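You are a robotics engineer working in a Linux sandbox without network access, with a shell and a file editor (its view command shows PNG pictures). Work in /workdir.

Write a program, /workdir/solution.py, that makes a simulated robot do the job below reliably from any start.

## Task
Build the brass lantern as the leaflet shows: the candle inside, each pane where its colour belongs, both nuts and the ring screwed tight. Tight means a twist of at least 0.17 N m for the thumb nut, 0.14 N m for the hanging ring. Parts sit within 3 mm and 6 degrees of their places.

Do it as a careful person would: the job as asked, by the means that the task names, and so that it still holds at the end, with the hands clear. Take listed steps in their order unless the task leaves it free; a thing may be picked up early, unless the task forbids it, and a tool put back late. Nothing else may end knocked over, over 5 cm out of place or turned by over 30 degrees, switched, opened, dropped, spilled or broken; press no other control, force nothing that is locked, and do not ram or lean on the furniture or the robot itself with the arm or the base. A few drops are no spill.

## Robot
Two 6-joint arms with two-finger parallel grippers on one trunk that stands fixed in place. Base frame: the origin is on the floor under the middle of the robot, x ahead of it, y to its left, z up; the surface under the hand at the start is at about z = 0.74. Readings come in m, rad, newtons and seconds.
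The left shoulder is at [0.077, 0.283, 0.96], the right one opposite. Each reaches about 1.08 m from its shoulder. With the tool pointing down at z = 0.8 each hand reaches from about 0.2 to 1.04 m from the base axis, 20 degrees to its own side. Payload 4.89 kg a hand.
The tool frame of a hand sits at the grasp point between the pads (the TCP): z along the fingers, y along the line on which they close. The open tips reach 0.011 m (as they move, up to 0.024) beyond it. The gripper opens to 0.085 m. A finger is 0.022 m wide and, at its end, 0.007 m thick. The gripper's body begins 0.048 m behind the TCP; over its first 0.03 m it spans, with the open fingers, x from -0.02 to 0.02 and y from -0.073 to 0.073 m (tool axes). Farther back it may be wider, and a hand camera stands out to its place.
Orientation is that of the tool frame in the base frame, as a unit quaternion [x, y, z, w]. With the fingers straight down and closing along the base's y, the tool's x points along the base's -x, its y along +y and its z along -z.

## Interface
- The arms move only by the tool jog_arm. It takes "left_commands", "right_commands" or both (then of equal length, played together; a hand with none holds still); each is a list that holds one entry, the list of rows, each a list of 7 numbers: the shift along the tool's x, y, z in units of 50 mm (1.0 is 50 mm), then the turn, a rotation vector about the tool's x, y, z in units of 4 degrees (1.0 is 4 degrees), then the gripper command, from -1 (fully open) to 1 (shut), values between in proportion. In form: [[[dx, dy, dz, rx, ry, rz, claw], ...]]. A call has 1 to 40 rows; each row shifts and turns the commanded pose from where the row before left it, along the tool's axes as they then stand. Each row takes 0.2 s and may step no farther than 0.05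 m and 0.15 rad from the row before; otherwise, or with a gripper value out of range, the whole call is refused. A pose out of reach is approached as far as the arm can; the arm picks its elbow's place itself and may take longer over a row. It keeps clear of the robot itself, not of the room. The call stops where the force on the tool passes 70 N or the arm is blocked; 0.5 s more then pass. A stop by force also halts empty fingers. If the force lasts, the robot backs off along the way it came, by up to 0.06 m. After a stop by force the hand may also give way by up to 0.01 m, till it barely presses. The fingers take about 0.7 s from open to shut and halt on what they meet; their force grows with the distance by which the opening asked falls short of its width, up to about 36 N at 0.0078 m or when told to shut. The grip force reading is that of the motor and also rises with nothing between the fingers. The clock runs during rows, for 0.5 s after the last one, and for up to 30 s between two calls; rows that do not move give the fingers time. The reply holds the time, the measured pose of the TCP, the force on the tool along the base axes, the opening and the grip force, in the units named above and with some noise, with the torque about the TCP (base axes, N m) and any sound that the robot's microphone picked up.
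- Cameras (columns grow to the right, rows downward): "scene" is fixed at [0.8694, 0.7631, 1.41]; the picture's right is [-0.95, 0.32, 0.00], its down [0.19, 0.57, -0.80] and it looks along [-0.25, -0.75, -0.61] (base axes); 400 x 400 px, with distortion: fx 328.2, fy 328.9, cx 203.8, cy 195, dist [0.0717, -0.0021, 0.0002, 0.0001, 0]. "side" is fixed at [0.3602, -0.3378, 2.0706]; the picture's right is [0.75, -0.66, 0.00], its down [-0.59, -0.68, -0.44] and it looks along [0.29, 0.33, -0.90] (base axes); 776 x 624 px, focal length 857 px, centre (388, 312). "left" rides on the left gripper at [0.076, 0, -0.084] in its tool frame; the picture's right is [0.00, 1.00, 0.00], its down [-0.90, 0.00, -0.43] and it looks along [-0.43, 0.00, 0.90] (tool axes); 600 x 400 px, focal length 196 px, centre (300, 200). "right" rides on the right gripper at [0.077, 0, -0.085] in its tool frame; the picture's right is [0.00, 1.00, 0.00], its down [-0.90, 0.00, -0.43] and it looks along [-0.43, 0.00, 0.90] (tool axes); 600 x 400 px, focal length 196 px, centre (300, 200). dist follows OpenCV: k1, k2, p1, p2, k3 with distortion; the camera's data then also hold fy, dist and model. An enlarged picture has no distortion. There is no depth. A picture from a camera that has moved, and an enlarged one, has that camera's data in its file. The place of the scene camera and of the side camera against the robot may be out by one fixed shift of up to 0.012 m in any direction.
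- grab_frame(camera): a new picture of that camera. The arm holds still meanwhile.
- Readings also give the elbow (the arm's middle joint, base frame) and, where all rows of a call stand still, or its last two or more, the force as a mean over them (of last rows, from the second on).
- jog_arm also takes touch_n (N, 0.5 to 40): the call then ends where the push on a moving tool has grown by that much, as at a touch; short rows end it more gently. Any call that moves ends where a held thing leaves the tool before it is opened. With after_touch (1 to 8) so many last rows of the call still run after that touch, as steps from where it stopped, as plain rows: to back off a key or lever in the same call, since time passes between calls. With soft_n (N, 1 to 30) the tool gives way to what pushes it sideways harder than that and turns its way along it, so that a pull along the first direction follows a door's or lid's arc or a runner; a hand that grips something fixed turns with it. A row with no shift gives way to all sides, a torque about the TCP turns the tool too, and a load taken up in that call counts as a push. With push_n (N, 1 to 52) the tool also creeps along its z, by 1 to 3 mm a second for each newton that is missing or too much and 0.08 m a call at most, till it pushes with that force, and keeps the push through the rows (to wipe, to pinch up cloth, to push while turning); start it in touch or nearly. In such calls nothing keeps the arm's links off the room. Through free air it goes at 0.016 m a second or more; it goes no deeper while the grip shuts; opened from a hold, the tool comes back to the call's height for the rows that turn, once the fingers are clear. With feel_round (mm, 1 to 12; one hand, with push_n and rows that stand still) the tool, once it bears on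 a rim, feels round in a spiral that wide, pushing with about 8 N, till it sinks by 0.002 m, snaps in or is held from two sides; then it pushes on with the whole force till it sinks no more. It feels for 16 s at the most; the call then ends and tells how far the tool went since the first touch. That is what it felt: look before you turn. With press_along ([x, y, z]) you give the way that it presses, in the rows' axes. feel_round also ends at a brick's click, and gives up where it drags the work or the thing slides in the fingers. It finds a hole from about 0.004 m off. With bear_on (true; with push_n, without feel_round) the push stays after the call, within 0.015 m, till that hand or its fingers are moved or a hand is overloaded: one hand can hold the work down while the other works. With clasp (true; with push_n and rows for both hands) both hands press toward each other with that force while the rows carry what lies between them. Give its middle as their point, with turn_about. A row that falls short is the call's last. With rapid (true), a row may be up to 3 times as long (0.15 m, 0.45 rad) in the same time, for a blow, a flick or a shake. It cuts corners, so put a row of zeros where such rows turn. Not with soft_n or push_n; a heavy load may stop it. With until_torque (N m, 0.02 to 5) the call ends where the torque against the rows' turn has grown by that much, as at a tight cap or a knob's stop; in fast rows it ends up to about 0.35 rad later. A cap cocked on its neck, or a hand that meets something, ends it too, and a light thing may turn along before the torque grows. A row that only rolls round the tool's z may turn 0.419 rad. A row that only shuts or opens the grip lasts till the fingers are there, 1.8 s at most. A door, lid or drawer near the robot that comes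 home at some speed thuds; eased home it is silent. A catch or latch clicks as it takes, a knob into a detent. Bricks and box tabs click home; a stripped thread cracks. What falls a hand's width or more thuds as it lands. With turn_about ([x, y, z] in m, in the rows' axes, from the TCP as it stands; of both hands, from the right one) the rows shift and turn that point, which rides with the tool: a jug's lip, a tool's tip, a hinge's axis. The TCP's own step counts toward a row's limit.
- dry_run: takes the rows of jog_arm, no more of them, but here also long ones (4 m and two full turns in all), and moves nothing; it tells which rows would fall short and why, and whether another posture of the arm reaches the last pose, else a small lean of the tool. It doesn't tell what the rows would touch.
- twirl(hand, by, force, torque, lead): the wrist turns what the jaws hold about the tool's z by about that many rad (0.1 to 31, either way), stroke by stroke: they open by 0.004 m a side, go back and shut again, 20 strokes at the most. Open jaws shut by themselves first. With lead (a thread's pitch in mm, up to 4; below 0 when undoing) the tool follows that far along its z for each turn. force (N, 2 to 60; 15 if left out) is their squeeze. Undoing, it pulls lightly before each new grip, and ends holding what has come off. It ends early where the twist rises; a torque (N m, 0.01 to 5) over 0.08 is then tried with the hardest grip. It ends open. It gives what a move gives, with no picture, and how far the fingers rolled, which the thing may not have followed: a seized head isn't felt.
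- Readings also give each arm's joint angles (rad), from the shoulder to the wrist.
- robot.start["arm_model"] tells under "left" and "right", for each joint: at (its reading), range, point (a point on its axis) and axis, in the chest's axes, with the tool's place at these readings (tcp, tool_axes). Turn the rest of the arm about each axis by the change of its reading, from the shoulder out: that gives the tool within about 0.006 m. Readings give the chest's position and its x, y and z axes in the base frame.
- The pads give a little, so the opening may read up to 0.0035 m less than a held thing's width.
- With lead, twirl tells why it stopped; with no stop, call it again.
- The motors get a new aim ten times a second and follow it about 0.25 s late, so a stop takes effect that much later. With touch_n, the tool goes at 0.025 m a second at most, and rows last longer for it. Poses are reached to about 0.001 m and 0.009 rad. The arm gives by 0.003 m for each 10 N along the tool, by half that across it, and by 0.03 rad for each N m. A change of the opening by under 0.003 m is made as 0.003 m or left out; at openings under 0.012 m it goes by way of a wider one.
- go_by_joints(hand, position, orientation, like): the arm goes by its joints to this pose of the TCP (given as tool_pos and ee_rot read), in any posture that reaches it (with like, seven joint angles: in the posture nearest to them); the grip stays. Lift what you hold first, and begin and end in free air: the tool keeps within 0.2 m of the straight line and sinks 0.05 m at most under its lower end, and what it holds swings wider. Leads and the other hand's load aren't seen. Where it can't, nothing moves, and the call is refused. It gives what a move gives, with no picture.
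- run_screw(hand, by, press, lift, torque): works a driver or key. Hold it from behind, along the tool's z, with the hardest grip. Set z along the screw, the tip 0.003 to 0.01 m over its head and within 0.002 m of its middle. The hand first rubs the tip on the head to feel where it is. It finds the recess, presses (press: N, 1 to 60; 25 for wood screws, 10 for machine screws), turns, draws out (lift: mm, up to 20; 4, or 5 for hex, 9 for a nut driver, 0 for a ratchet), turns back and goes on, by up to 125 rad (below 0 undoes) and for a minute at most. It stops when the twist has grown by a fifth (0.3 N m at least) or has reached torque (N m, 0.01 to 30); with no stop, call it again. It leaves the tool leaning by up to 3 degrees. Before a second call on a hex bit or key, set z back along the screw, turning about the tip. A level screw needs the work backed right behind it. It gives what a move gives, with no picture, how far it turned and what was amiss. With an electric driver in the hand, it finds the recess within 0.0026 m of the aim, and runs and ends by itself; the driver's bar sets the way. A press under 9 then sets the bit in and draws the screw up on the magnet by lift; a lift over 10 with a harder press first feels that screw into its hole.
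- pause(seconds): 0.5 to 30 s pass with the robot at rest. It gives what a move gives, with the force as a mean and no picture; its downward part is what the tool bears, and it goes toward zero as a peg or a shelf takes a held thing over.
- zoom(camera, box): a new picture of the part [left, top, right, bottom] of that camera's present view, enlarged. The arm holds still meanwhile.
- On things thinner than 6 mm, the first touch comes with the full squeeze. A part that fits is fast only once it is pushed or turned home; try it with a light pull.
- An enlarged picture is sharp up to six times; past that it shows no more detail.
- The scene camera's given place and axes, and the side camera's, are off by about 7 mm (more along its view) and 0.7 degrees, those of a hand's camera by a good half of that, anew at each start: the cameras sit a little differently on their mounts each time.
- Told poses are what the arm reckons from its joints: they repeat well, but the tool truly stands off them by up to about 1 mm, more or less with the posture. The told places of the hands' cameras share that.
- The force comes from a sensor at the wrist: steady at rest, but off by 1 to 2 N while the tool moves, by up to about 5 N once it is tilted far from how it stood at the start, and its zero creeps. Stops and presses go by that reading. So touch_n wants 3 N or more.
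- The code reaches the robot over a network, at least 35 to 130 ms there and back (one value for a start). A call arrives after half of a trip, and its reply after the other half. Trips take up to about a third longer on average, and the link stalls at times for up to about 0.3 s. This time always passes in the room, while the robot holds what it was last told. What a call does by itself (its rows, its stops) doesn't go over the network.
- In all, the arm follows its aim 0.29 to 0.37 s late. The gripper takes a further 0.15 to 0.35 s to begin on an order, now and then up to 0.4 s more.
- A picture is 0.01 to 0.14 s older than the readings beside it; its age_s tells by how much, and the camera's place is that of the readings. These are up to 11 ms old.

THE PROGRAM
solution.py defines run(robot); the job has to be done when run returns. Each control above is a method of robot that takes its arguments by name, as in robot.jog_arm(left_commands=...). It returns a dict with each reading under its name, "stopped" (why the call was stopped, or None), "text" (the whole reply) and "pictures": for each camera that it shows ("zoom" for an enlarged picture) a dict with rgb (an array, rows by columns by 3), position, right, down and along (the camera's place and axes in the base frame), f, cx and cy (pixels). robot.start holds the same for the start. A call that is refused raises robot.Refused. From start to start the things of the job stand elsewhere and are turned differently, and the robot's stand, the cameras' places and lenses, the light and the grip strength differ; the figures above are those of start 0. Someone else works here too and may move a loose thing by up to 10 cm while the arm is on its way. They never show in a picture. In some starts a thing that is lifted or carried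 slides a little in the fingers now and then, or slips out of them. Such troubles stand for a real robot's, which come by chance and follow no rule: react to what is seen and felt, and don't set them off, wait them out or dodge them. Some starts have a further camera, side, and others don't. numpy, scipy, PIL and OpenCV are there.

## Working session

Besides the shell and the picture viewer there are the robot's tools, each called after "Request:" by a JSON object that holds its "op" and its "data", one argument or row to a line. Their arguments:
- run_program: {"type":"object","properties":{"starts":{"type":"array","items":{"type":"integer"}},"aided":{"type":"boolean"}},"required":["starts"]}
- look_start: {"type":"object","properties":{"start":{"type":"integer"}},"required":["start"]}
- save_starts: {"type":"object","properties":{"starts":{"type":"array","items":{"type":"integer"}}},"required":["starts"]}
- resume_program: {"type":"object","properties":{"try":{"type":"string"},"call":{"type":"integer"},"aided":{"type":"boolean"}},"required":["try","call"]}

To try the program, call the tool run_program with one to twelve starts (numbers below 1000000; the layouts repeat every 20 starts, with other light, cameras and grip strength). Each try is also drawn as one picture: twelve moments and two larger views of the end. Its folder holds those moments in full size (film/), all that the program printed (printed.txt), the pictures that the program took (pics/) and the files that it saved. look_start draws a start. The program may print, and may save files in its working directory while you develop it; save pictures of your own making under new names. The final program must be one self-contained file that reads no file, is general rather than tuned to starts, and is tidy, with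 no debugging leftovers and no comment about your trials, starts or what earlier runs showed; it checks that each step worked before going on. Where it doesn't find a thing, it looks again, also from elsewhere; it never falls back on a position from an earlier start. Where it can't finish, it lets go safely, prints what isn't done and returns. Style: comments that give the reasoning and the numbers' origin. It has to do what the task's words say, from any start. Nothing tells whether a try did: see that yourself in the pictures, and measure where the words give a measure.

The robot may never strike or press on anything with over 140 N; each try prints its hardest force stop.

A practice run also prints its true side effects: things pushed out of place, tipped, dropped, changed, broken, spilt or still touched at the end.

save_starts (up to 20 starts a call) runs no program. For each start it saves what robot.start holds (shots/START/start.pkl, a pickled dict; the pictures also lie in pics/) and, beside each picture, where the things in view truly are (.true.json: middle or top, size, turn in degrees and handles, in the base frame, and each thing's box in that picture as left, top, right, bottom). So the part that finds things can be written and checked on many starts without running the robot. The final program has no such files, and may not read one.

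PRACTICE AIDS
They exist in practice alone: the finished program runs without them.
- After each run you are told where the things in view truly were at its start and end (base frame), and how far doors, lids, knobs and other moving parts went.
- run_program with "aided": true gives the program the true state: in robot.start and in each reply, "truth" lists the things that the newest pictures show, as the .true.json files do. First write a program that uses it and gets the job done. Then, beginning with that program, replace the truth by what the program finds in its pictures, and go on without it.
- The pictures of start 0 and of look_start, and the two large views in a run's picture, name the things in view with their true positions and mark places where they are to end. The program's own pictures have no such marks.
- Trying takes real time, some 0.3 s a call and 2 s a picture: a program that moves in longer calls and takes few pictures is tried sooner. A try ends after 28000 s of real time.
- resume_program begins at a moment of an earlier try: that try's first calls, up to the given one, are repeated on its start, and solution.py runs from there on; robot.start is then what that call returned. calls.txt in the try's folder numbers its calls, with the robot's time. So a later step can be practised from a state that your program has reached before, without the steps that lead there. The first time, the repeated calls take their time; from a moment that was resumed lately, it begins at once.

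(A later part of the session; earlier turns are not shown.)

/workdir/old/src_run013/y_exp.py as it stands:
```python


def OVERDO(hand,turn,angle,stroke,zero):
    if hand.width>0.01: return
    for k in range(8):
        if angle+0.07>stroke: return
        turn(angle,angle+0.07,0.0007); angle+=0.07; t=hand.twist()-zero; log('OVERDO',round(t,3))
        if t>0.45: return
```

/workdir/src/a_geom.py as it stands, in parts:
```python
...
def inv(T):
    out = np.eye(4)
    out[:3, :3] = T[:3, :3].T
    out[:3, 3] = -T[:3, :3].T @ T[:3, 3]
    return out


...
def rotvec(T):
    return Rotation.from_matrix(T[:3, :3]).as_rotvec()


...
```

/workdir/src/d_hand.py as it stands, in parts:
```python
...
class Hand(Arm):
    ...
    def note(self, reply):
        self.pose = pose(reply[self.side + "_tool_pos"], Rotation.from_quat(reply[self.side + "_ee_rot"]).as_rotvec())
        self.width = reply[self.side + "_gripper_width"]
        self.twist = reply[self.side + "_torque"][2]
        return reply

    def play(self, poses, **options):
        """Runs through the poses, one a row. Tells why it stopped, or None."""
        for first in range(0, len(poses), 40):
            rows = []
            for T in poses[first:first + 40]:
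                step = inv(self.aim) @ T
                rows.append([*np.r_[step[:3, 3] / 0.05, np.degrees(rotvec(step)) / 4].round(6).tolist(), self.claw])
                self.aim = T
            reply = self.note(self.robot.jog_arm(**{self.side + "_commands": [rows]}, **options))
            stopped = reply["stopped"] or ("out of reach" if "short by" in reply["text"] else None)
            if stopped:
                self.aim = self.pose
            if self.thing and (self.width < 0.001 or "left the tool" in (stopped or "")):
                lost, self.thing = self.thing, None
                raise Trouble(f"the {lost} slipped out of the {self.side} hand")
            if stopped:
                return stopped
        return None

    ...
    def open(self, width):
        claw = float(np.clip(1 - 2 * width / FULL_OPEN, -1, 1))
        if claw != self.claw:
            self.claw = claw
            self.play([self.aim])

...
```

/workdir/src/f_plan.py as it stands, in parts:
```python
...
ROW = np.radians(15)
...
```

```bash
cd /workdir && cat src/e_*.py src/f_*.py
```

```text
# ---------------------------------------------------------------- a plan of the table

CELL = 3 * MM
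PLAN = np.stack(np.meshgrid(np.arange(0.3, 1.14, CELL), np.arange(-0.72, 0.84, CELL), indexing="ij"), -1)


# Hues are log(red / green) and log(blue / green), less those of the table.
def bare(red, blue):
    return np.hypot(red / 0.17, blue / 0.09) < 1


def covered(red, blue):
    return ~bare(red, blue)


# Brass and wood lie at red 0.25 to 0.7 and blue under -0.4.
GLASS = {"red": lambda red, blue: (red > 0.75) & (blue < 0.1),
         "green": lambda red, blue: (red < 0.1) & (blue < -0.15),
         "blue": lambda red, blue: blue > 0.3}


def distance_to(mask):
    return cv2.distanceTransform((~mask).astype("u1"), cv2.DIST_L2, 5) * CELL


class Survey:
    """Wide pictures from several places. Where none of them shows bare table, something stands."""

    def __init__(self, views):
        self.views = views
        self.layers = []
        rows, columns = np.mgrid[2:400:4, 2:600:4]
        for view in views:
            log = np.log(view.image + 12)
            rays = np.c_[(np.c_[columns.ravel(), rows.ravel()] - view.centre) / view.f, np.ones(rows.size)]
            fingers = view.hidden(apply(view.camera, 0.25 * rays)).reshape(rows.shape).astype("u1")
            shown = 1 - cv2.resize(cv2.dilate(fingers, np.ones((7, 7))), (600, 400))
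            self.layers.append(np.dstack([log[..., 0] - log[..., 1], log[..., 2] - log[..., 1], shown]).astype("f4"))
        # Each camera has its own colour cast. Most of what lies straight ahead of the robot is table.
        ahead = self.level(0)[:, (abs(PLAN[..., 0] - 0.72) < 0.17) & (abs(PLAN[..., 1]) < 0.5)]
        for view, layer in zip(views, self.layers):
            cells = ahead[[v.hand is view.hand for v in views]]
            layer[..., :2] -= np.median(cells[cells[..., 2] > 0.99][:, :2], axis=0)
        self.bare = self.share(0, bare) > 0.3
        _, patches, stats, _ = cv2.connectedComponentsWithStats(self.bare.astype("u1"))
        largest = cv2.findNonZero((patches == 1 + stats[1:, cv2.CC_STAT_AREA].argmax()).astype("u1"))
        hull = cv2.fillConvexPoly(np.zeros(patches.shape, "u1"), cv2.convexHull(largest), 1)
        self.inland = distance_to(hull == 0)    # how far each cell lies from the table's edge

    def level(self, height):
        """For each picture and each cell of the plan, this high over the table: the two hues, and
        whether the picture shows the place."""
        (x, y), out = PLAN[0, 0], []
        to_base = np.array([[0, CELL, x], [CELL, 0, y], [0, 0, TABLE + height], [0, 0, 1]])
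        for view, layer in zip(self.views, self.layers):
            lens = np.array([[view.f, 0, view.centre[0]], [0, view.f, view.centre[1]], [0, 0, 1]])
            out.append(cv2.warpPerspective(layer, lens @ inv(view.camera)[:3] @ to_base, PLAN.shape[1::-1],
                                           flags=cv2.INTER_LINEAR | cv2.WARP_INVERSE_MAP))
        return np.array(out)

    def share(self, height, test):
        """The share of the pictures in which each cell's hues pass the test."""
        red, blue, shown = np.moveaxis(self.level(height), -1, 0)
        return (test(red, blue) & (shown > 0.99)).sum(0) / np.maximum((shown > 0.99).sum(0), 1)

    def thicker_than(self, width):
        """The cells that belong to covered patches at least this wide, such as the leaflet or a tin."""
        return distance_to(distance_to(self.share(0.01, covered) < 0.7) > width / 2) < width / 2 + 3 * CELL

    def hide(self, thing):
        """Blanks a thing that is accounted for, so that what lies behind it is judged by other pictures."""
        for view, layer in zip(self.views, self.layers):
            mask = np.zeros(layer.shape[:2], "u1")
            for solid in thing.kind.shape.solids:
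                uv = np.clip(view.project(apply(thing.pose, solid.corners)), -1e4, 1e4)
                cv2.fillConvexPoly(mask, cv2.convexHull(np.rint(uv).astype("i4")), 1)
            layer[cv2.dilate(mask, np.ones((5, 5))) > 0, 2] = 0

    def guesses(self, kind, rest, heights):
        """For each cell: how well the kind's cross-sections, with clear table round them, fit there
        (0 to 1), and at which yaw."""
        reach = np.linalg.norm(apply(rest, kind.shape.corners)[:, :2], axis=1).max()
        n = int(reach / CELL) + 6
        near = np.stack(np.meshgrid(*[np.arange(-n, n + 1) * CELL] * 2, indexing="ij"), -1)
        yaws = np.arange(0, kind.period if rest is UPRIGHT else 2 * np.pi, max(0.09, 2 * CELL / reach))
        turns = [cv2.getRotationMatrix2D((n, n), np.degrees(a), 1) for a in yaws]
        scores = 0
        for height in np.array(heights) * MM:
            filled = np.clip(2 * self.share(height, covered) - 1, 0, 1).astype("f4")
            inside = kind.shape.distance(apply(inv(rest), np.dstack([near, np.full(near.shape[:2], height)]))) <= 0
            rim = abs(distance_to(inside) - 3 * CELL) < 1.5 * CELL
            kernel = inside / inside.sum() - rim / rim.sum()
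            scores = scores + np.array([cv2.filter2D(filled, -1, cv2.warpAffine(kernel, M, kernel.shape)) for M in turns])
        return scores.max(0) / len(heights), yaws[scores.argmax(0)]

    def find(self, wanted, known, widest=0.2):
        """Looks for the wanted kinds (a list, with repeats) and adds what it finds to the known things.
        Cross-sections tell where to look; the edges there tell what it is and how it rests."""
        wanted = list(wanted)
        options = [(kind, rest, *self.guesses(kind, rest, heights))
                   for kind in dict.fromkeys(wanted) for rest, heights in kind.rests]
        searched = (self.inland > 0.015) & ~self.thicker_than(widest)
        spots = np.max([scores for _, _, scores, _ in options], axis=0, initial=0) * searched
        for _ in range(len(wanted) + 4):
            if not wanted or spots.max() < 0.3:
                break
            away = np.linalg.norm(PLAN - PLAN[np.unravel_index(spots.argmax(), spots.shape)], axis=2)
            results = []
            for kind, rest, scores, yaws in options:
                cell = np.unravel_index((scores * (away < 0.015)).argmax(), away.shape)
                if kind in wanted and scores[cell] > 0.5 * spots.max():
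                    guess = flat(*PLAN[cell], TABLE, yaws[cell]) @ rest
                    results.append((*settle(self.views, kind, guess, outlines(known)), kind))
            quality, T, kind = max(results, key=lambda r: r[0], default=(0, None, None))
            TRACE('spot', round(spots.max(), 2), PLAN[np.unravel_index(spots.argmax(), spots.shape)], [(k.name, round(T[2, 2]), round(float(q), 2)) for q, T, k in results])
            spots[away < min(kind.shape.radius for kind in wanted) + 0.01] = 0
            if quality > 0.45:
                known.append(Thing(kind, T, self.colour(T, outlines(known)) if kind is pane else None))
                wanted.remove(kind)
                self.hide(known[-1])
                spots[np.linalg.norm(PLAN - known[-1].middle[:2], axis=2) < kind.shape.radius] = 0

    def find_panes(self, known):
        """Adds the panes that stand in the racks, whose three slots are 75 mm apart."""
        for T in [t.pose @ flat(x, 0, RACK_FLOOR) for t in known if t.kind is rack for x in (-0.075, 0, 0.075)]:
            others = outlines(known)
            leaning = fit(self.views, PANE, T, (1, 1, 0, 3, 1, 0), T, others, (3, 2, 2))
            TRACE('pane', round(float(likeness(self.views, PANE, leaning, others)), 2), self.colour(T, others))
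            if likeness(self.views, PANE, leaning, others) > 0.45:
                known.append(Thing(pane, T, self.colour(T, others)))
                self.hide(known[-1])

    def colour(self, T, others):
        """The colour of the glass of a pane at T."""
        points = apply(T, [(x, 0, z) for x in (-0.01, 0, 0.01) for z in np.arange(0.03, 0.1, 0.01)])
        hues = []
        for view, layer in zip(self.views, self.layers):
            uv = view.project(points)
            column, row = np.rint(uv[view.shows(uv) & ~view.hidden(points, others)]).astype(int).T
            hues += list(layer[row, column])
        red, blue, _ = np.reshape(hues, (-1, 3)).T
        votes = {name: test(red, blue).sum() for name, test in GLASS.items()}
        return max(votes, key=votes.get)

    def clutter(self):
        """Points on top of whatever else stands on the table. Seen from above and before, a column
        over the leaflet looks covered to any height, so nothing is taken to be steeper than 2.5 in 1."""
        depth = distance_to(self.bare)
        standing = (self.inland > 0.015) & (depth > 2 * CELL)
        top = np.zeros(standing.shape)
        for height in np.arange(0.01, 0.25, 0.015):
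            standing &= (self.share(height, covered) > 0.8) & (2.5 * depth > height)
            top[standing] = height
        return np.dstack([PLAN, TABLE + top])[::2, ::2][top[::2, ::2] > 0]


def settle(views, kind, T, others):
    """The pose near T, on the table, that the pictures bear out best, and how well they do."""
    views = [v for v in views if v.shows(v.project(apply(T, kind.shape.middle)))]
    spin = 0 if kind.round and T[2, 2] > 0.9 else 2
    angles = np.degrees(4 * MM / kind.shape.radius) * np.arange(-spin, spin + 1)
    T = match(views, kind.shape, spun(T, kind.shape, angles), 0.008, others=others)
    T = fit(views, kind.shape, T, (4, 4, 0, 0, 0, 2 * spin), others=others, reaches=(7, 4, 3, 2, 2))
    return likeness(views, kind.shape, T, others), T


def calibrate(hand, views, T):
    """Sets the hand's camera mount by pictures of the frame from three sides, and gives the frame's pose.
    The told mount is some 4 mm and 0.4 degrees out, which is more than the grooves allow."""
    marks, seen = FRAME.corners[::7], []
    for view in views:
        own = match([view], FRAME, spun(T, FRAME, (-4, 0, 4)), 0.02)
        own = fit([view], FRAME, own, (10, 10, 10, 1, 1, 5), reaches=(10, 7, 4, 3, 2, 2))
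        seen.append(view.project(apply(own, marks)))

    def misses(x):
        """x: the change of the mount and of the frame's place, in mm and mrad."""
        hand.mount = told_mount(hand.side) @ pose(x[:3] * MM, x[3:6] * MM)
        points = apply(T @ flat(x[6] * MM, x[7] * MM, 0, x[8] * MM), marks)
        return np.r_[np.ravel([v.project(points) - uv for v, uv in zip(views, seen)]), 0.3 * x[:6]]

    x = least_squares(misses, np.zeros(9)).x
    return misses(x).std(), T @ flat(x[6] * MM, x[7] * MM, 0, x[8] * MM)


# ---------------------------------------------------------------- choosing hands and grasps

LEANS = np.radians([0, 8, -8, 15, -15, 22, -22])
ROW = np.radians(15)
ANY_TURN = [flat(0, 0, 0, i * ROW) for i in range(24)]
APPROACH = 0.018    # the fingers come down this much wider than the thing
RELEASE = 0.012     # and let it go by this much, which the posts and the candle leave room for
HOVER = 0.005       # a part is lined up this far above where it first meets the lantern


def first(option):
    return option[0]


def grasp(tool, lowest, width):
    """The tool, slid along its fingers till the lowest corner of their tips (22 by 7.5 mm each)
    is at the given height."""
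    corners = [(x, y * (w / 2 + 0.0075), fingertip(w))
               for x in (-0.011, 0.011) for y in (-1, 1) for w in (width, width + APPROACH)]
    return backed(tool, (apply(tool, corners)[:, 2].min() - lowest) / tool[2, 2])


def upright_grasp(kind, yaw=0.0, lean=0.0, tips=None):
    """In the part's own frame. A leaning finger crosses the part's axis 10 mm above its tip."""
    tips = kind.grip[1] if tips is None else tips
    return grasp(hanging((0, 0, tips + 0.01), yaw, lean), tips, kind.grip[0])


def grasps(thing):
    """The ways to take a thing as it rests, each as its cost and the tool's pose in the thing's frame."""
    kind = thing.kind
    if thing.upright:
        # The roof's knob is round, so the fingers can close on it from any side.
        yaws = np.radians(np.arange(0, 180, 30) if kind is roof else [0])
        return [(abs(lean) / 0.2, upright_grasp(kind, yaw, lean)) for lean in LEANS for yaw in yaws]
    # Across the thing, with the tips 2 mm off the table. The hand may lean along it and roll round it,
    # except at a pane, which is flat and only 4 mm thick.
    point, out = apply(thing.pose, (0, 0, kind.side_grip[1])), []
    for lean, roll in [(0, 0)] if kind is pane else product(LEANS, LEANS[:5]):
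        for side in (1, -1):
            tool = hanging(point, yaw_of(thing.pose) + side * np.pi / 2, lean) @ pose(rotvec=(roll, 0, 0))
            tool = grasp(tool, TABLE + (0.0005 if kind is pane else 0.002), thing.width)
            # The tips must get past its widest place.
            if apply(inv(tool), point)[2] < fingertip(thing.width) - (0.001 if kind is pane else 0.003):
                out.append(((abs(lean) + abs(roll)) / 0.2, inv(thing.pose) @ tool))
    return sorted(out, key=first)


def meeting(giver, taker, kind, G):
    """For handing over a thing that was taken lying with the grasp G: the cost, the thing's pose and
    the taker's grasp. The hands lean alike, each to its own side, well above the lantern."""
    width, _, tips = kind.side_grip
    lean = np.arccos(-G[2, 2]) / 2
    tilted = pose((0.5, 0, 1.1), (-taker.sign * lean, 0, 0)) @ pose((0, 0, -tips))
    T = min((tilted @ turn for turn in ANY_TURN), key=lambda T: (T @ G)[2, 2])
    fingers = apply(G, Shape(gripper_shape(width).solids + CAMERA_BOX).wire)
    options = []
    for yaw in (0, np.pi):
        K = upright_grasp(kind, yaw, tips=tips)
        gap = min(Shape(gripper_shape(w).solids + CAMERA_BOX).distance(apply(inv(K), fingers)).min()
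                  for w in (kind.grip[0], kind.grip[0] + APPROACH))
        options.append((giver.strain(T @ G) + taker.strain(T @ K) + squeeze(gap), T, K))
    return min(options, key=first)


class Scene:
    """Where everything is believed to be, and the choices that follow from it."""

    def __init__(self, hands):
        self.hands = hands
        self.lantern = None                 # the frame; once the roof is on, the two as one
        self.built = {}                     # the other parts in it, each with its pose in the frame
        self.loose = []                     # racks and parts on the table
        self.clutter = np.zeros((0, 3))
        self.inland = None

    def other(self, hand):
        return self.hands[hand is self.hands[0]]

    def fitted(self):
        """The parts in the lantern, at the poses that follow from the lantern's."""
        for part, place in self.built.items():
            part.pose = self.lantern.pose @ place
        return list(self.built)

    def things(self, but=None):
        return [t for t in [self.lantern, *self.fitted(), *self.loose] if t is not but]

    def obstacles(self, but=None):
        return np.vstack([self.clutter] + [apply(t.pose, t.kind.shape.wire) for t in self.things(but)])

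    def choose(self, thing, onward):
        """The cheapest way to take the thing, as (cost, hand, grasp); onward(hand, grasp, obstacles)
        is the cost of what is then to be done with it. A pane leaves its rack after 18 mm."""
        best, points = (NO_WAY, None, None), self.obstacles(but=thing)
        turns = thing.kind.turns if thing.upright else [UPRIGHT]
        for cost, G in grasps(thing):
            for hand in self.hands:
                if cost < best[0]:
                    taking, i = hand.easiest([thing.pose @ turn @ G for turn in turns], thing.width + APPROACH, 0.025, points)
                    if cost + taking < best[0]:
                        best = min(best, (cost + taking + onward(hand, G, points), hand, turns[i] @ G), key=first)
        return best

    def placing(self, hand, kind, G, place, points):
        """The cost of putting a part, held with the grasp G, into this place of the lantern, and
        the place in that one of its alike turns which suits the hand best. A thread takes any turn."""
        places = [place @ turn for turn in (ANY_TURN if kind.thread else kind.turns)]
        cost, i = hand.easiest([self.lantern.pose @ p @ G for p in places], kind.grip[0] + RELEASE,
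                               kind.entry + HOVER + 0.01, points)
        return cost, places[i]

    def free_spot(self, thing):
        """A place on the table that both hands reach, with room round it for the gripper."""
        radius = np.linalg.norm(thing.kind.shape.corners[:, :2], axis=1).max()
        cells = (np.abs(PLAN - (0.6, 0)) < (0.18, 0.19)).all(-1) & (self.inland > radius + 0.03)
        spots, points = PLAN[::5, ::5][cells[::5, ::5]], self.obstacles(but=thing)[:, :2]
        room = np.array([np.linalg.norm(points - spot, axis=1).min() for spot in spots])
        best = (np.minimum(room, 0.12) - 0.1 * np.linalg.norm(spots - (0.58, 0), axis=1)).argmax()
        if room[best] < radius + 0.015:
            raise Trouble(f"there is no room to set the {thing} down")
        return flat(*spots[best], TABLE)

    def setting(self, hand, kind, G, spot, points):
        """As placing, for standing it on a spot on the table."""
        poses = [spot @ turn for turn in ANY_TURN]
        cost, i = hand.easiest([T @ G for T in poses], kind.grip[0] + APPROACH, 0.025, points)
        return cost, poses[i]

    def watch_post(self, hand, thing, worker):
        """The pose from which the idle hand's camera sees most of the thing, across the sight of
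        the working hand, whose tool is at `worker`. From 0.36 m away the two grippers stay apart."""
        shape, points = thing.kind.shape, self.obstacles()
        target = np.r_[thing.middle[:2], max(thing.middle[2], TABLE + 0.1)]
        hiding = outlines(self.things()) + [(gripper_shape(thing.width), worker)]
        options = []
        for bearing in np.radians(np.arange(60, 136, 15)):
            T = hanging((0, 0, 0), hand.sign * (bearing - np.pi), np.radians(-40))
            sight = T[:3, :3] @ [-np.sin(0.26), 0, np.cos(0.26)]    # past the fingers
            eye = target - 0.36 * sight
            T = hand.drawn_in(shifted(T, eye - (T @ hand.mount)[:3, 3]))
            if hand.strain(T) < NO_WAY and hand.clearance(T, FULL_OPEN, points) > 0.03:
                edge, share, outer = shape.samples(apply(inv(thing.pose), eye), 0.002)
                seen = np.sum(outer & ~behind(eye, apply(thing.pose, shape.point(edge, share)), hiding))
                across = abs(np.cross(unit(sight * [1, 1, 0]), unit(worker[:3, 0] * [1, 1, 0]))[2])
                options.append((-seen * (0.5 + across) / (4 + hand.strain(T)), T))
        if not options:
            raise Trouble(f"the {hand.side} hand finds no place to watch from")
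        return min(options, key=first)[1]

    def turning(self, part):
        """The best way to screw a part down in clockwise strokes: the hand, its grasp, the pose that
        this grasp would fit at the start of a stroke, and the stroke's angle."""
        kind, points, options = part.kind, self.obstacles(but=part), []
        starts = [part.pose @ inv(turn) for turn in ANY_TURN]
        for hand, lean in product(self.hands, LEANS[:5]):
            G = upright_grasp(kind, 0, lean, kind.grip[1] + kind.thread)
            good = [hand.strain(T @ G) < NO_WAY and hand.clearance(T @ G, kind.clear, points) > 0.002 for T in starts]
            rows = [(good[i:] + good[:i] + [False]).index(False) - 1 for i in range(len(good))]
            i, stroke = int(np.argmax(rows)), max(rows) * ROW
            # A stroke must get past the turn after which the fingers fit the part again.
            if stroke > max(kind.period, 1.0):
                middle = starts[i] @ flat(0, 0, 0, -stroke / 2) @ G
                options.append((abs(lean) / 0.2 + hand.strain(middle) - stroke, hand, G, starts[i], stroke))
        if not options:
            raise Trouble(f"no hand can turn the {part}")
        return min(options, key=first)[1:]
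```

```bash
cd /workdir && cat src/g_*.py; ls src; cat src/z_dev.py; cat src/y_exp.py
```

```text
# ---------------------------------------------------------------- the job

def slots(degrees):
    """The places of the two panes that face this way and the opposite way in the frame."""
    return [flat(0, 0, 0, np.radians(a)) @ flat(SLOT_OUT, 0, DECK, np.pi / 2) for a in (degrees, degrees + 180)]


# The leaflet's steps. Its view from above shows like colours opposite each other, and going
# anticlockwise from either stud: red, green, blue.
STEPS = [(candle, None, [flat(0, 0, DECK)]),
         (pane, "red", slots(30)),
         (pane, "green", slots(90)),
         (pane, "blue", slots(150)),
         (roof, None, [flat(0, 0, EAVES)]),
         (nut, None, [flat(x, 0, EAVES + EAR) for x in (STUD_OUT, -STUD_OUT)]),
         (ring, None, [flat(0, 0, EAVES + ROOF_KNOB)])]
STATIONS = [(0.60, 0.45), (0.82, 0.45), (0.78, 0.12), (0.60, 0.12)]     # each hand's half of the table
ATTEMPTS = 5
ON_FLATS = (3, 0, 3, 0, 3, 0)   # between flat pads a part can slide two ways and turn about one (mm, degrees)
ON_ROUND = (3, 1, 3, 1, 3, 1)   # held by a round place or by its edges, it can also roll a little
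PITCH = 1 * MM                  # of the M6 studs
SPARE_TWIST = 0.04              # N m over what is asked: three times the noise of the torque less its zero


class Job(Scene):
    def __init__(self, robot):
        super().__init__([Hand(robot, "left"), Hand(robot, "right")])
        self.robot = robot
        self.wanted = [Thing(kind, None, colour) for kind, colour, places in STEPS for _ in places]
        self.calibrated = False
        self.surveys = 0
        self.sure = False       # whether the scene is as believed
        self.lowered = None     # the part last lowered into a place, and that place, till it is seen there
        self.slack = None       # a part that sits on its stud but is not yet tight

    def build(self):
        for kind, colour, places in STEPS:
            places = list(places)
            while places:
                self.insist(self.add, kind, colour, places)
                if self.slack:
                    self.insist(self.screw)
        for hand in self.hands:
            hand.park()

    def insist(self, step, *args):
        """Does a step. After any trouble the hands withdraw and look over the table again."""
        for attempt in range(ATTEMPTS):
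            try:
                if not self.sure:
                    self.withdraw(keep=(pane,))
                    self.survey()
                    self.sure = True
                return step(*args)
            except (Trouble, self.robot.Refused) as trouble:
                TRACE("TROUBLE", trouble)
                self.sure = False
                if attempt == ATTEMPTS - 1:
                    raise

    def withdraw(self, keep=()):
        """Gets both hands clear and puts back what they hold, except for upright things of the kinds to keep."""
        for hand in self.hands:
            if not hand.thing and hand.aim[2, 3] < CRUISE - 0.01:
                hand.open(hand.width + RELEASE)
            hand.move(*hand.way_up(hand.aim), step=0.015)
        for hand in self.hands:
            hand.park()
        for hand in self.hands:
            if hand.thing and not (hand.thing.kind in keep and hand.thing.upright):
                self.set_down(hand)
                hand.park()

    # ---- finding the things

    def survey(self):
        """Finds all things. Each new survey turns the cameras another way."""
        yaw, views = (0, 0.7, -0.7)[self.surveys % 3], []
        self.surveys += 1
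        for hand in self.hands:
            if not hand.thing:
                hand.open(FULL_OPEN)
                for x, y in STATIONS:
                    hand.travel(hand.drawn_in(hanging((x, hand.sign * y + 0.05, CRUISE), yaw)))
                    views.append(hand.look())
                hand.park()
        TRACE("survey", views)
        self.find_lantern(views)
        if any(hand.thing for hand in self.hands):
            return
        survey, known, kinds = Survey(views), [self.lantern, *self.fitted()], [t.kind for t in self.wanted]
        for thing in known:
            survey.hide(thing)
        count = len(known)
        # Large things first, as they hide small ones. Nothing small is wider than 66 mm.
        survey.find([kind for kind in kinds if kind is roof], known)
        survey.find([rack, rack], known)
        if pane in kinds:
            survey.find_panes(known)
        standing = sum(thing.kind is pane for thing in known[count:])
        survey.find([kind for kind in kinds if kind in (candle, nut, ring)]
                    + [pane] * (kinds.count(pane) - standing), known, widest=0.066)
        self.loose, self.clutter, self.inland = known[count:], survey.clutter(), survey.inland
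        TRACE("found", self, views)

    def find_lantern(self, views):
        """The frame is looked for where it was, and else all over the table."""
        if self.lantern:
            quality, T = settle(views, self.lantern.kind, self.lantern.pose, outlines(self.fitted()))
            TRACE("lantern", quality, show(inv(self.lantern.pose) @ T))
        if not self.lantern or quality < 0.45:
            found = []
            Survey(views).find([self.lantern.kind if self.lantern else frame], found)
            if not found:
                raise Trouble("the frame was not found")
            self.lantern = self.lantern or found[0]
            T = min((found[0].pose @ turn for turn in frame.turns), key=lambda T: norm(T - self.lantern.pose))
        self.lantern.pose = T
        for hand in [] if self.calibrated else self.hands[::-1]:
            views = []
            for yaw in np.radians([-80, 0, 80]):
                # The fingertips stay 8 cm over the studs.
                (hand.go if views else hand.travel)(hand.drawn_in(hanging((*T[:2, 3], 0.98), yaw)))
                views.append(hand.look(self.lantern.corners))
            hand.park()
            miss, self.lantern.pose = calibrate(hand, views, self.lantern.pose)
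            TRACE("calibrated", hand.side, miss, show(inv(told_mount(hand.side)) @ hand.mount))
            if miss > 1.5:
                raise Trouble(f"the {hand.side} camera's pictures of the frame disagree by {miss:.1f} pixels")
        self.calibrated = True

    def locate(self, thing, hand, tool):
        """Corrects a thing's pose by a close picture from the given pose of the tool, and gives the picture."""
        self.other(hand).park()
        hand.travel(hand.drawn_in(tool))
        view, others = hand.look(thing.corners), outlines(self.things(but=thing))
        if thing.kind is pane and thing.upright:
            # It may lean in its slot by 3 degrees; the fingers will straighten it about its foot.
            quality, T = follow([view], PANE, thing.pose, (3, 3, 0, 2, 0, 3), others, thing.pose)
            TRACE("locate", view, thing, T, others, quality)
            T = flat(*T[:3, 3], yaw_of(T))
        else:
            quality, T = settle([view], thing.kind, thing.pose, others)
            TRACE("locate", view, thing, T, others, quality)
        if quality < 0.4:
            raise Trouble(f"the {thing} is not where it was")
        thing.pose = T
        return view

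    # ---- taking a part

    def fetch(self, parts, places):
        """Takes one of these alike parts with a hand that can put it in, and moves its place to the head
        of the list. Where that can't be done yet, it stands the part up or moves it to a better spot."""
        kind = parts[0].kind
        if not parts[0].upright:
            return self.stand_up(parts[0])

        def into(place):
            return lambda hand, G, points: self.placing(hand, kind, G, place, points)[0]

        ways = {(part, i): self.choose(part, into(place))
                for part in parts if part.upright for i, place in enumerate(places)}
        # Of two alike parts, each gets the place that leaves the best way for the other.
        pairs = min(([pair for pair in zip(parts, order) if pair in ways] for order in permutations(range(len(places)))),
                    key=lambda pairs: sum(ways[pair][0] for pair in pairs))
        part, i = min(pairs, key=lambda pair: ways[pair][0])
        cost, hand, G = ways[part, i]
        TRACE("plan", str(part), i, round(cost, 1), hand and hand.side)
        if hand:
            places.insert(0, places.pop(i))
            if kind is roof:
                # The roof will hide the frame from this hand's camera, so it looks first, from the same pose.
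                _, place = self.placing(hand, kind, G, places[0], self.obstacles(but=part))
                self.locate(self.lantern, hand, raised(self.lantern.pose @ place @ G, kind.entry + HOVER))
            self.pick(part, into(places[0]))
        elif kind is pane:
            raise Trouble(f"no hand can both take the {part} and put it in")
        else:
            spot = self.free_spot(part)
            hand, G = self.pick(part, lambda hand, G, points: self.setting(hand, kind, G, spot, points)[0])
            _, part.pose = self.setting(hand, kind, G, spot, self.obstacles())
            self.set_down(hand)

    def pick(self, thing, onward):
        """Takes a thing in the way that best suits what is then to be done, and gives the hand and its
        grasp. Where the close look leaves less than 8 mm of room, the way is chosen once more."""
        for _ in range(2):
            _, hand, G = self.choose(thing, onward)
            if not hand:
                raise Trouble(f"no hand can get at the {thing}")
            hand.open(thing.width + APPROACH)
            self.locate(thing, hand, raised(thing.pose @ G, 0.055))
            if hand.clearance(thing.pose @ G, thing.width + APPROACH, self.obstacles(but=thing)) > 0.008:
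                break
        hand.creep(raised(thing.pose @ G, 0.025), thing.pose @ G)
        hand.shut(thing.width)
        self.loose.remove(thing)
        hand.thing, hand.held = thing, inv(G)
        # Slowly at first: what slips then falls back where it stood.
        hand.go(raised(hand.aim, 0.025), step=0.008, rest=0)
        hand.rise()
        return hand, G

    def set_down(self, hand):
        """A held thing's pose tells where it is to be set down; unless changed, that is where it came from."""
        thing = hand.thing
        hand.travel(raised(thing.pose @ inv(hand.held), 0.025))
        if not hand.move(raised(hand.aim, -0.035), step=0.002, rest=0, touch_n=4):
            raise Trouble(f"the {thing} did not meet the table")
        hand.let_go(thing.width + APPROACH)
        self.loose.append(thing)
        hand.rise()

    def stand_up(self, thing):
        """One hand takes a lying thing across its foot and the other takes it from that hand by its top."""
        kind, spot = thing.kind, self.free_spot(thing)

        def onward(hand, G, points):
            cost, _, K = meeting(hand, self.other(hand), kind, G)
            return cost + self.setting(self.other(hand), kind, K, spot, points)[0]

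        giver, G = self.pick(thing, onward)
        taker = self.other(giver)
        _, T, K = meeting(giver, taker, kind, G)
        giver.travel(T @ G)
        own = giver.look(apply(T, kind.shape.corners))
        quality, T = follow([own], kind.shape, own.tool @ giver.held, ON_ROUND, (), own.tool, own.tool[:3, ::2].T)
        TRACE("in giver", own, Thing(kind, own.tool @ giver.held), T, (), quality)
        giver.held = inv(own.tool) @ T
        taker.open(kind.grip[0] + APPROACH)
        taker.travel(backed(T @ K, 0.12))
        try:
            taker.go(backed(T @ K, 0.05))
            view, fingers = taker.look(apply(T, kind.shape.corners)), [(own.gripper, own.tool)]
            quality, M = follow([view], kind.shape, T, (3, 3, 3, 1, 1, 1), fingers, axes=view.camera[:3, :2].T)
            TRACE("from taker", view, Thing(kind, T), M, fingers, quality)
            if quality < 0.35:
                raise Trouble(f"the {taker.side} hand does not see the {thing} in the other")
            taker.creep(backed(M @ K, 0.03), M @ K)
            taker.shut(kind.grip[0])
        except Trouble:
            taker.open(kind.grip[0] + APPROACH)
            taker.go(backed(taker.aim, 0.08), step=0.02)
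            raise
        giver.let_go(thing.width + APPROACH)
        _, thing.pose = self.setting(taker, kind, K, spot, self.obstacles())
        taker.thing, taker.held = thing, inv(K)
        giver.go(backed(giver.aim, 0.07), step=0.02, rest=0)
        giver.park()
        if kind is not pane:
            self.set_down(taker)

    # ---- putting it in

    def add(self, kind, colour, places):
        """Puts such a part into one of the places, and strikes that place off the list."""
        name = Thing(kind, None, colour)
        for _ in range(4):
            if any(hand.thing for hand in self.hands):
                break
            parts = [t for t in self.loose if str(t) == str(name)][:len(places)]
            if len(parts) < len(places) and self.lowered:
                # What is neither on the table nor in a hand may be in its place after all.
                if any(self.sits(hand, *self.lowered, kind.thread) for hand in self.hands):
                    return self.record(places)
            if not parts:
                raise Trouble(f"no {name} was found")
            self.fetch(parts, places)
        for hand in self.hands:
            for i, place in enumerate(places if hand.thing else []):
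                cost, place = self.placing(hand, kind, inv(hand.held), place, self.obstacles())
                if cost < NO_WAY:
                    places.insert(0, places.pop(i))
                    self.put_in(hand, place)
                    return self.record(places)
        raise Trouble(f"the {name} can't be brought to its place")

    def record(self, places):
        """Notes that the part last lowered is in the first of the places."""
        (part, place), self.lowered = self.lowered, None
        del places[0], self.wanted[0]
        if part.kind is roof:
            self.lantern.kind = roofed_frame
        else:
            self.built[part] = place
        self.slack = part if part.kind.thread else None

    def over(self, hand, place, height):
        """The tool's pose that holds the part this high over its place."""
        return raised(self.lantern.pose @ place, height) @ inv(hand.held)

    def height(self, hand, place):
        return (hand.pose @ hand.held - self.lantern.pose @ place)[2, 3]

    def put_in(self, hand, place):
        part, watcher = hand.thing, self.other(hand)
        kind, hover = part.kind, part.kind.entry + HOVER
        # Fast till the part is 15 mm over the lantern's top; the second hand comes only after the first.
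        clear = self.lantern.corners[:, 2].max() + 0.015 - (TABLE + place[2, 3])
        hand.travel(hand.drawn_in(self.over(hand, place, clear)))
        goal = self.over(hand, place, hover)
        watcher.open(FULL_OPEN)
        watcher.travel(self.watch_post(watcher, Thing(kind, goal @ hand.held), goal))
        self.lowered = (part, place)
        hand.creep(raised(goal, 0.01), goal)
        for _ in range(3):
            self.line_up(hand, place, hover)
            if self.lower(hand, place):
                break
            hand.go(raised(hand.aim, hover - self.height(hand, place)), step=0.01)
        else:
            raise Trouble(f"the {part} does not go in")
        hand.let_go(kind.grip[0] + RELEASE)
        hand.rise()
        if not self.seen(watcher, part, place, kind.thread):
            raise Trouble(f"the {part} is not seen in its place")

    def line_up(self, hand, place, hover):
        """Corrects the hand till the part hangs over its place. The arm ends its moves some 0.4 mm
        off at random, so what is left under 0.8 mm is made good on the way down."""
        for _ in range(3):
            self.measure(hand)
            goal = self.over(hand, place, hover)
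            miss = inv(goal @ hand.held) @ hand.aim @ hand.held
            TRACE("miss", show(miss))
            if norm(miss[:2, 3]) < 0.0008 and norm(rotvec(miss)) < 0.012 and miss[2, 3] > -0.003:
                return
            hand.go(raised(goal, 0.01), goal, step=0.012)

    def measure(self, hand):
        """Finds the lantern as the working hand sees it, and how the part sits in the fingers. The
        watching hand's picture gives the depth."""
        kind, T = hand.thing.kind, hand.aim @ hand.held
        corners = apply(T, kind.shape.corners)
        around = T[:3, 3] + 0.04 * np.array([[1, 1, 0], [1, -1, 0], [-1, 1, 0], [-1, -1, 0], [0, 0, -1]])
        own = hand.look(np.vstack([corners, around]))
        T, fingers = own.tool @ hand.held, [(own.gripper, own.tool)]
        hiding = outlines(self.fitted()) + [(kind.shape, T)] + fingers
        if kind is not roof:
            quality, F = follow([own], self.lantern.kind.shape, self.lantern.pose, (2, 2, 0, 0, 0, 1), hiding)
            TRACE("own", own, self.lantern, F, hiding, quality)
            if quality < 0.35:
                raise Trouble("the lantern is not where it was")
            self.lantern.pose = F
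        side = self.watch(self.other(hand), corners, hiding)
        hiding = outlines([self.lantern, *self.fitted()]) + fingers
        slack = ON_ROUND if kind is roof else ON_FLATS
        quality, M = follow([own, side], kind.shape, T, slack, hiding, own.tool, own.tool[:3, ::2].T)
        TRACE("held", [own, side], Thing(kind, T), M, hiding, quality)
        if quality < 0.3:
            raise Trouble(f"the {hand.thing} is not seen in the fingers")
        hand.held = inv(own.tool) @ M

    def watch(self, watcher, points, hiding):
        """A close picture of these points. The two arms disagree by a millimetre or two, so the
        camera's pose is taken from a picture of the whole lantern."""
        view = watcher.look(self.lantern.corners)
        quality, F = follow([view], self.lantern.kind.shape, self.lantern.pose, (1, 1, 1, 0.1, 0.1, 0.2), hiding)
        TRACE("side", view, self.lantern, F, hiding, quality)
        if quality < 0.35:
            raise Trouble("the lantern is not where it was")
        view = watcher.look(points)
        view.tool = self.lantern.pose @ inv(F) @ view.tool
        return view

    def lower(self, hand, place):
        """Feels the part down: gently into the groove or onto the stud, faster along it, gently home.
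        Tells whether it came to rest nearer to its seat than to the rim, and within 8 mm of it."""
        kind = hand.thing.kind
        hand.go(self.over(hand, place, kind.entry + HOVER - 0.001), rest=0)
        stages = [(kind.entry - 0.005, 0.002, 5), (0.008, 0.005, 8)] if kind is pane else []
        for height, step, touch in stages + [(kind.thread - 0.005, 0.002, 5)]:
            if hand.move(self.over(hand, place, height), step=step, rest=0, touch_n=touch):
                break
        TRACE("touch", round(self.height(hand, place) / MM, 1))
        if self.height(hand, place) > kind.thread + 0.002:
            # A chamfer guides it in, but only under a push that makes the arm give sideways.
            hand.move(raised(hand.aim, kind.thread - 0.005 - self.height(hand, place)), step=0.002, rest=0, touch_n=10)
            TRACE("pushed", round(self.height(hand, place) / MM, 1))
        return abs(self.height(hand, place) - kind.thread) < min((kind.entry - kind.thread) / 2, 0.008)

    def seen(self, watcher, part, place, height):
        """Whether the watching hand's picture shows the part at this height over its place: within
        the task's 3 mm, or half the run of its thread."""
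        shape, others = part.kind.shape, [t for t in self.things(but=part) if t is not self.lantern]
        T = raised(self.lantern.pose @ place, height)
        view = self.watch(watcher, apply(T, shape.corners), outlines(others) + [(shape, T)])
        quality, M = follow([view], shape, T, (0.3, 0.3, 3, 0, 0, 0), outlines(self.things(but=part)), axes=[UP])
        TRACE("seen", view, Thing(part.kind, T), M, outlines(self.things(but=part)), quality)
        return quality > 0.3 and abs((M - T)[2, 3]) < (part.kind.thread / 2 or 0.003)

    def sits(self, watcher, part, place, height):
        """As seen, for a hand that has yet to go and look."""
        worker = self.other(watcher)
        worker.park()
        watcher.open(FULL_OPEN)
        watcher.travel(self.watch_post(watcher, Thing(part.kind, self.lantern.pose @ place), worker.aim))
        return self.seen(watcher, part, place, height)

    # ---- screwing

    def screw(self):
        """Screws the slack part tight, and checks that it has gone all the way down."""
        part = self.slack
        kind = part.kind
        hand, G, start, stroke = self.turning(part)
        hand.open(kind.clear)
        start = inv(self.lantern.pose) @ start
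        self.find_turn(hand, raised(self.lantern.pose @ start @ flat(0, 0, 0, -stroke / 2) @ G, 0.05))
        self.tighten(hand, G, self.lantern.pose @ start, stroke)
        hand.open(kind.clear)
        self.find_turn(hand, raised(hand.aim, 0.05))
        if not any(self.sits(watcher, part, self.built[part], 0) for watcher in (self.other(hand), hand)):
            raise Trouble(f"the {part} is tight but not seen down on its seat")
        self.slack = None

    def find_turn(self, hand, tool):
        """Finds the lantern afresh, as turning may shift it, and the way that the slack part faces."""
        part = self.slack
        view = self.locate(self.lantern, hand, tool)
        if not part.kind.round:
            others, shape = outlines(self.things(but=part)), part.kind.shape
            guesses = [raised(T, h) for T in spun(part.pose, shape, range(0, 180, 6)) for h in (0, part.kind.thread)]
            T = fit([view], shape, match([view], shape, guesses, 0.002, others=others), (1, 1, 3, 0, 0, 5), others=others)
            TRACE("turn", view, part, T, others, likeness([view], shape, T, others))
            if likeness([view], shape, T, others) < 0.3:
                raise Trouble(f"the {part} is not seen on its stud")
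            self.built[part] = self.built[part] @ flat(0, 0, 0, yaw_of(inv(part.pose) @ T))
            self.fitted()

    def tighten(self, hand, G, start, stroke):
        """Fast strokes till the part meets its seat, then small steps till three of them have met
        enough twist. It is read as each step ends, since the pads let it ebb within a second."""
        part = self.slack
        kind = part.kind

        def turn(a, b, sink, **options):
            """From angle a to b of the stroke; the fingers bear down by `sink`, so that the thread catches."""
            angles = np.linspace(a, b, int(abs(b - a) / ROW - 0.01) + 2)[1:]
            return hand.play([raised(start @ flat(0, 0, 0, -c) @ G, -sink) for c in angles], **options)

        angle = yaw_of(inv(part.pose) @ start) % kind.period
        tool = start @ flat(0, 0, 0, -angle) @ G
        hand.go(hand.drawn_in(raised(tool, 0.05)))
        hand.creep(hand.drawn_in(raised(tool, 0.025)), tool)
        zero = hand.twist
        left, careful, proofs = 2 * np.pi * (kind.thread / PITCH + 4), 2, 0
        hand.shut(kind.grip[0])
        while left > 0:
            before = angle
            if careful:
                angle = min(angle + 0.07, stroke)
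                stopped = turn(before, angle, 0.0007)
                TRACE("twist", round(hand.twist - zero, 3), round(left, 2))
                careful -= hand.twist - zero < 0.05
                proofs += hand.twist - zero > kind.tight + SPARE_TWIST
                if proofs == 3 or hand.twist - zero > 2 * kind.tight:
                    OVERDO(hand, turn, angle, stroke, zero)  #DEV
                    return
            else:
                stopped = turn(before, stroke, 0.0007, until_torque=0.1)
                angle = np.pi + wrap(yaw_of(start) - yaw_of(hand.aim @ inv(G)) - np.pi + 0.2) - 0.2
                if stopped and "torque" in stopped:
                    stopped, careful = None, 5
            # A small step counts as half a radian, so that pads which only slip end the loop too.
            left -= max(angle - before, 0.5)
            if angle > stroke - 0.02 and not stopped:
                hand.open(kind.clear)
                stopped = turn(angle, angle % kind.period, 0)
                angle %= kind.period
                hand.trim(hand.pose)
                hand.shut(kind.grip[0])
            if stopped:
                raise Trouble(f"the {hand.side} hand was stopped: {stopped}")
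        raise Trouble(f"the {part} turns without getting tight")


def run(robot):
    robot = Spy(robot)  #DEV
    job = Job(robot)
    try:
        job.build()
    except (Trouble, robot.Refused) as trouble:
        undone = [f"screw the {job.slack} tight"] * bool(job.slack) + [f"put in the {part}" for part in job.wanted]
        print(f"Stopped, because {trouble}. Not done: {'; '.join(undone) or 'park the hands'}.")
        try:
            job.withdraw()
        except (Trouble, robot.Refused) as trouble:
            print(f"The hands are not clear, because {trouble}.")
    else:
        print("The lantern is built.")
a_geom.py
b_parts.py
c_vision.py
d_hand.py
e_survey.py
f_plan.py
g_job.py
y_exp.py
z_dev.py


# ======================================================================== development hooks
import pickle, time, json
_log=open('log.txt','w',buffering=1)
def log(*a): print(*a,file=_log)
np.set_printoptions(precision=2, suppress=True, linewidth=220)
def show(T): return f'{T[:3,3]*1000} {np.degrees(rotvec(T))}'
_count=[0]
def dump(view, tag, items=()):
    _count[0]+=1; name=f'{_count[0]:03d}_{tag}'
    im=cv2.convertScaleAbs(view.image[...,::-1],alpha=1.25); im=cv2.resize(im,None,fx=1.5,fy=1.5,interpolation=cv2.INTER_CUBIC)
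    for shape,T,others in items:
        l,n,o=view.edges(shape,T,others,8)
        for u,oo in zip(view.project(apply(T,l)),o): cv2.circle(im,tuple(np.round(((u+.5)*1.5-.5)*16).astype(int)),14,(255,0,255) if oo else (255,255,0),-1,cv2.LINE_AA,4)
    cv2.imwrite(name+'.jpg',im,[cv2.IMWRITE_JPEG_QUALITY,88])
    if not hasattr(view,'saved'):
        view.saved=name
        pickle.dump(dict(view.picture,width=view.width,side=view.hand.side,mount=view.hand.mount,poses=[T for _,T,_ in items],truth=view.truth),open(name+'.pkl','wb'))
    return name
def TRACE(tag,*a):
    if tag=='survey':
        for v in a[0]: dump(v,'survey')
    elif tag=='found':
        log('FOUND','; '.join(f"{t}{'' if t.upright else ' LYING'} {t.middle[:2]*1000}" for t in a[0].things()))
    elif len(a)==5 and isinstance(a[1],Thing):
        views,thing,T,others,q=a; views=views if isinstance(views,list) else [views]
        names=[dump(v,tag.replace(' ','')+'_'+thing.kind.name,[(thing.kind.shape,T,others)]) for v in views]
        log(tag.upper(),names[0],thing,'q',round(float(q),2),[round(float(likeness([v],thing.kind.shape,T,others)),2) for v in views] if len(views)>1 else '','moved',show(inv(thing.pose)@T))
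    else: log(tag.upper(),*a)
_vinit=View.__init__
def _vi(self,picture,hand):
    _vinit(self,picture,hand); self.picture=picture; self.width=hand.width; self.truth=getattr(hand.robot,'truth',None)
View.__init__=_vi
LIMIT=[1000,1900]
class Spy:
    def __init__(s,robot): s.r=robot; s.start=robot.start; s.Refused=robot.Refused; s.truth=robot.start.get('truth'); s.n=0; s.t0=time.time()
    def __getattr__(s,name):
        def call(**kw):
            r=getattr(s.r,name)(**kw); s.n+=1; s.last=r
            if s.n>LIMIT[0] or (r.get('time') or 0)>LIMIT[1]: log('GUARD'); raise RuntimeError('guard')
            if r.get('truth') is not None: s.truth=r['truth']
            if name not in('zoom','grab_frame'):
                side='left' if 'left_commands' in kw or kw.get('hand')=='left' else 'right'
                opt={k:v for k,v in kw.items() if not k.endswith('_commands')}
                rows=len(kw[side+'_commands'][0]) if side+'_commands' in kw else ''
                if name=='pause': log(f"    [{s.n}] pause L F={np.array(r['left_contact_force'])} Tz={r['left_torque'][2]}  R F={np.array(r['right_contact_force'])} Tz={r['right_torque'][2]}")
                elif side+'_tool_pos' in r:
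                    log(f"    [{s.n}] {name} {side[0]} {rows} {opt or ''} t={r.get('time')} p={np.array(r[side+'_tool_pos'])*1000} F={np.array(r[side+'_contact_force'])} T={np.array(r[side+'_torque'])} w={r[side+'_gripper_width']*1000:.1f} q7={r[side+'_joint angles'][-1]}"+(f" STOP {r['stopped'][:110]}" if r['stopped'] else ''))
                for l in r['text'].split('\n'):
                    if l and not l.startswith(('time:','left_','right_','chest','left joints allow','right joints allow','truth')) and l!=r['stopped'] and 'stopped in row' not in l: log('       >>',l[:400])
            return r
        return call
def OVERDO(hand,turn,angle,stroke,zero): pass
def truth_things(truth):
    out=[]
    for t in truth:
        n=t['name']; x,y,z=t['centre']; a=np.radians(t['yaw'])
        if n=='hanging ring': out.append(('ring',RING,flat(x,y,.748,a)@pose(rotvec=[np.radians(105.6),0,0])@pose([0,0,-.024])))
        elif n=='pane rack': out.append(('rack',RACK,flat(x,y,TABLE,a)))
        elif n.endswith('pane'): out.append((n,PANE,flat(x,y,TABLE+RACK_FLOOR,a)))
        elif n in('lantern frame','lantern roof','pillar candle','thumb nut'): out.append((n.split()[1],dict(frame=FRAME,roof=ROOF,candle=CANDLE,nut=NUT)[n.split()[1]],flat(x,y,TABLE,a)))
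    return out


STEPS[:]=[STEPS[4],STEPS[6]]
LIMIT[:]=[380,640]
def OVERDO(hand,turn,angle,stroke,zero):
    for k in range(8):
        if angle+0.07>stroke: return
        turn(angle,angle+0.07,0.0007); angle+=0.07; t=hand.twist-zero; log('OVERDO',round(t,3))
        if t>0.5: return
```

```bash
cd /workdir && cp -r src old/src_run015 && python3 - <<'E'
import re
p='src/d_hand.py'; s=open(p).read()
old=s[s.index("        for first in range(0, len(poses), 40):"):s.index("            stopped = reply[\"stopped\"] or")]
new='''        for done in range(0, len(poses), 40):
            chain = [self.aim] + poses[done:done + 40]
            steps = [inv(A) @ B for A, B in zip(chain, chain[1:])]
            rows = [[*np.r_[S[:3, 3] / 0.05, np.degrees(rotvec(S)) / 4].round(6).tolist(), self.claw] for S in steps]
            reply = self.note(self.robot.jog_arm(**{self.side + "_commands": [rows]}, **options))
'''
s=s.replace(old,new)
s=s.replace('''            if stopped:
                self.aim = self.pose
            if self.thing and''','''            self.aim = self.pose if stopped else chain[-1]
            if self.thing and''')
open(p,'w').write(s)
p='src/g_job.py'; s=open(p).read()
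s=s.replace('''        kind = part.kind

        def turn(a, b, sink, **options):''','''        kind = part.kind
        row = ROW if G[2, 2] < -0.999 else ROW / 2      # only a pure roll may pass 0.15 rad a row

        def turn(a, b, sink, **options):''')
s=s.replace("int(abs(b - a) / ROW - 0.01) + 2","int(abs(b - a) / row - 0.01) + 2")
s=s.replace("        # Slowly at first: what slips then falls back where it stood.\n","        # Gently till a pane is out of its slot, so as not to drag the rack along.\n")
open(p,'w').write(s)
E
sed -n '/def play/,/return None/p' src/d_hand.py; grep -n "slid\|slip\|left the tool\|TROUBLE" runs/01[2-5]*/log.txt | cut -c1-220 | head -40; ls runs | tail -30
```

```text
    def play(self, poses, **options):
        """Runs through the poses, one a row. Tells why it stopped, or None."""
        for done in range(0, len(poses), 40):
            chain = [self.aim] + poses[done:done + 40]
            steps = [inv(A) @ B for A, B in zip(chain, chain[1:])]
            rows = [[*np.r_[S[:3, 3] / 0.05, np.degrees(rotvec(S)) / 4].round(6).tolist(), self.claw] for S in steps]
            reply = self.note(self.robot.jog_arm(**{self.side + "_commands": [rows]}, **options))
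            stopped = reply["stopped"] or ("out of reach" if "short by" in reply["text"] else None)
            self.aim = self.pose if stopped else chain[-1]
            if self.thing and (self.width < 0.001 or "left the tool" in (stopped or "")):
                lost, self.thing = self.thing, None
                raise Trouble(f"the {lost} slipped out of the {self.side} hand")
            if stopped:
                return stopped
        return None
runs/012_start21/log.txt:46:    [42] jog_arm r 4  t=97.6 p=[ 631.7 -197.5  846.1] F=[-0.2 -0.1  0.5] T=[ 0.   -0.05 -0.01] w=0.0 q7=-0.349 STOP stopped in row 4 (right hand): the held thing left the tool; the commanded p
runs/012_start21/log.txt:47:TROUBLE the roof slipped out of the right hand
runs/012_start32/log.txt:96:TROUBLE the roof does not go in
runs/012_start32/log.txt:101:TROUBLE there is no room to set the roof down
runs/012_start32/log.txt:104:TROUBLE there is no room to set the roof down
runs/012_start32/log.txt:107:TROUBLE there is no room to set the roof down
runs/012_start32/log.txt:110:TROUBLE there is no room to set the roof down
runs/013_start23/log.txt:202:TROUBLE the green pane does not go in
runs/013_start23/log.txt:257:TROUBLE the green pane does not go in
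runs/013_start23/log.txt:312:TROUBLE the green pane does not go in
runs/013_start23/log.txt:367:TROUBLE the green pane does not go in
runs/013_start23/log.txt:427:TROUBLE the green pane does not go in
runs/013_start28/log.txt:234:TROUBLE the blue pane does not go in
runs/013_start28/log.txt:309:TROUBLE the blue pane does not go in
runs/013_start28/log.txt:364:TROUBLE the blue pane does not go in
runs/013_start28/log.txt:419:TROUBLE the blue pane does not go in
runs/013_start28/log.txt:479:TROUBLE the blue pane does not go in
runs/013_start28/log.txt:484:    [376] jog_arm l 18  t=743.3 p=[ 821.9  240.9 1060.7] F=[-1.1  1.4  1. ] T=[-0.24 -0.14 -0.01] w=0.0 q7=1.119 STOP stopped in row 10 (left hand): the held thing left the tool; the commande
runs/013_start32/log.txt:120:TROUBLE the red pane can't be lined up
runs/013_start32/log.txt:2285:TROUBLE the nut turns without getting tight
runs/013_start32/log.txt:5280:TROUBLE the nut turns without getting tight
runs/013_start32/log.txt:10457:TROUBLE the nut turns without getting tight
runs/013_start38/log.txt:2251:TROUBLE the nut turns without getting tight
runs/013_start38/log.txt:7435:TROUBLE the nut turns without getting tight
runs/013_start38/log.txt:12622:TROUBLE the nut turns without getting tight
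runs/014_start48/log.txt:96:TROUBLE the lantern is not where it was
runs/014_start48/log.txt:134:TROUBLE the lantern is not where it was
runs/014_start48/log.txt:172:TROUBLE the lantern is not where it was
runs/014_start48/log.txt:211:TROUBLE the lantern is not where it was
runs/014_start48/log.txt:254:TROUBLE the lantern is not where it was
runs/015_start112/log.txt:131:    [116] jog_arm l 8  t=238.3 p=[ 793.   398.7 1034. ] F=[-0.3  0.2 -0.2] T=[-0.03 -0.03  0.01] w=0.0 q7=1.264 STOP stopped in row 6 (left hand): the held thing left the tool; the commanded
runs/015_start112/log.txt:132:TROUBLE the green pane slipped out of the left hand
runs/015_start112/log.txt:199:TROUBLE no green pane was found
runs/015_start112/log.txt:234:TROUBLE no green pane was found
runs/015_start112/log.txt:266:TROUBLE no green pane was found
runs/015_start112/log.txt:298:TROUBLE no green pane was found
runs/015_start112/log.txt:330:TROUBLE no green pane was found
runs/015_start118/log.txt:387:TROUBLE row 1 steps farther than a row can; nothing moved
runs/015_start118/log.txt:421:TROUBLE row 1 steps farther than a row can; nothing moved
runs/015_start118/log.txt:453:TROUBLE row 1 steps farther than a row can; nothing moved
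010_start26
010_start27
010_start28
010_start29
010_start30
010_start31
011_start32
011_start33
011_start34
011_start35
011_start36
011_start37
011_start38
011_start39
012_start21
012_start26
012_start32
012_start38
013_start23
013_start28
013_start32
013_start38
014_start41
014_start48
014_start52
014_start55
015_start103
015_start108
015_start112
015_start118
```

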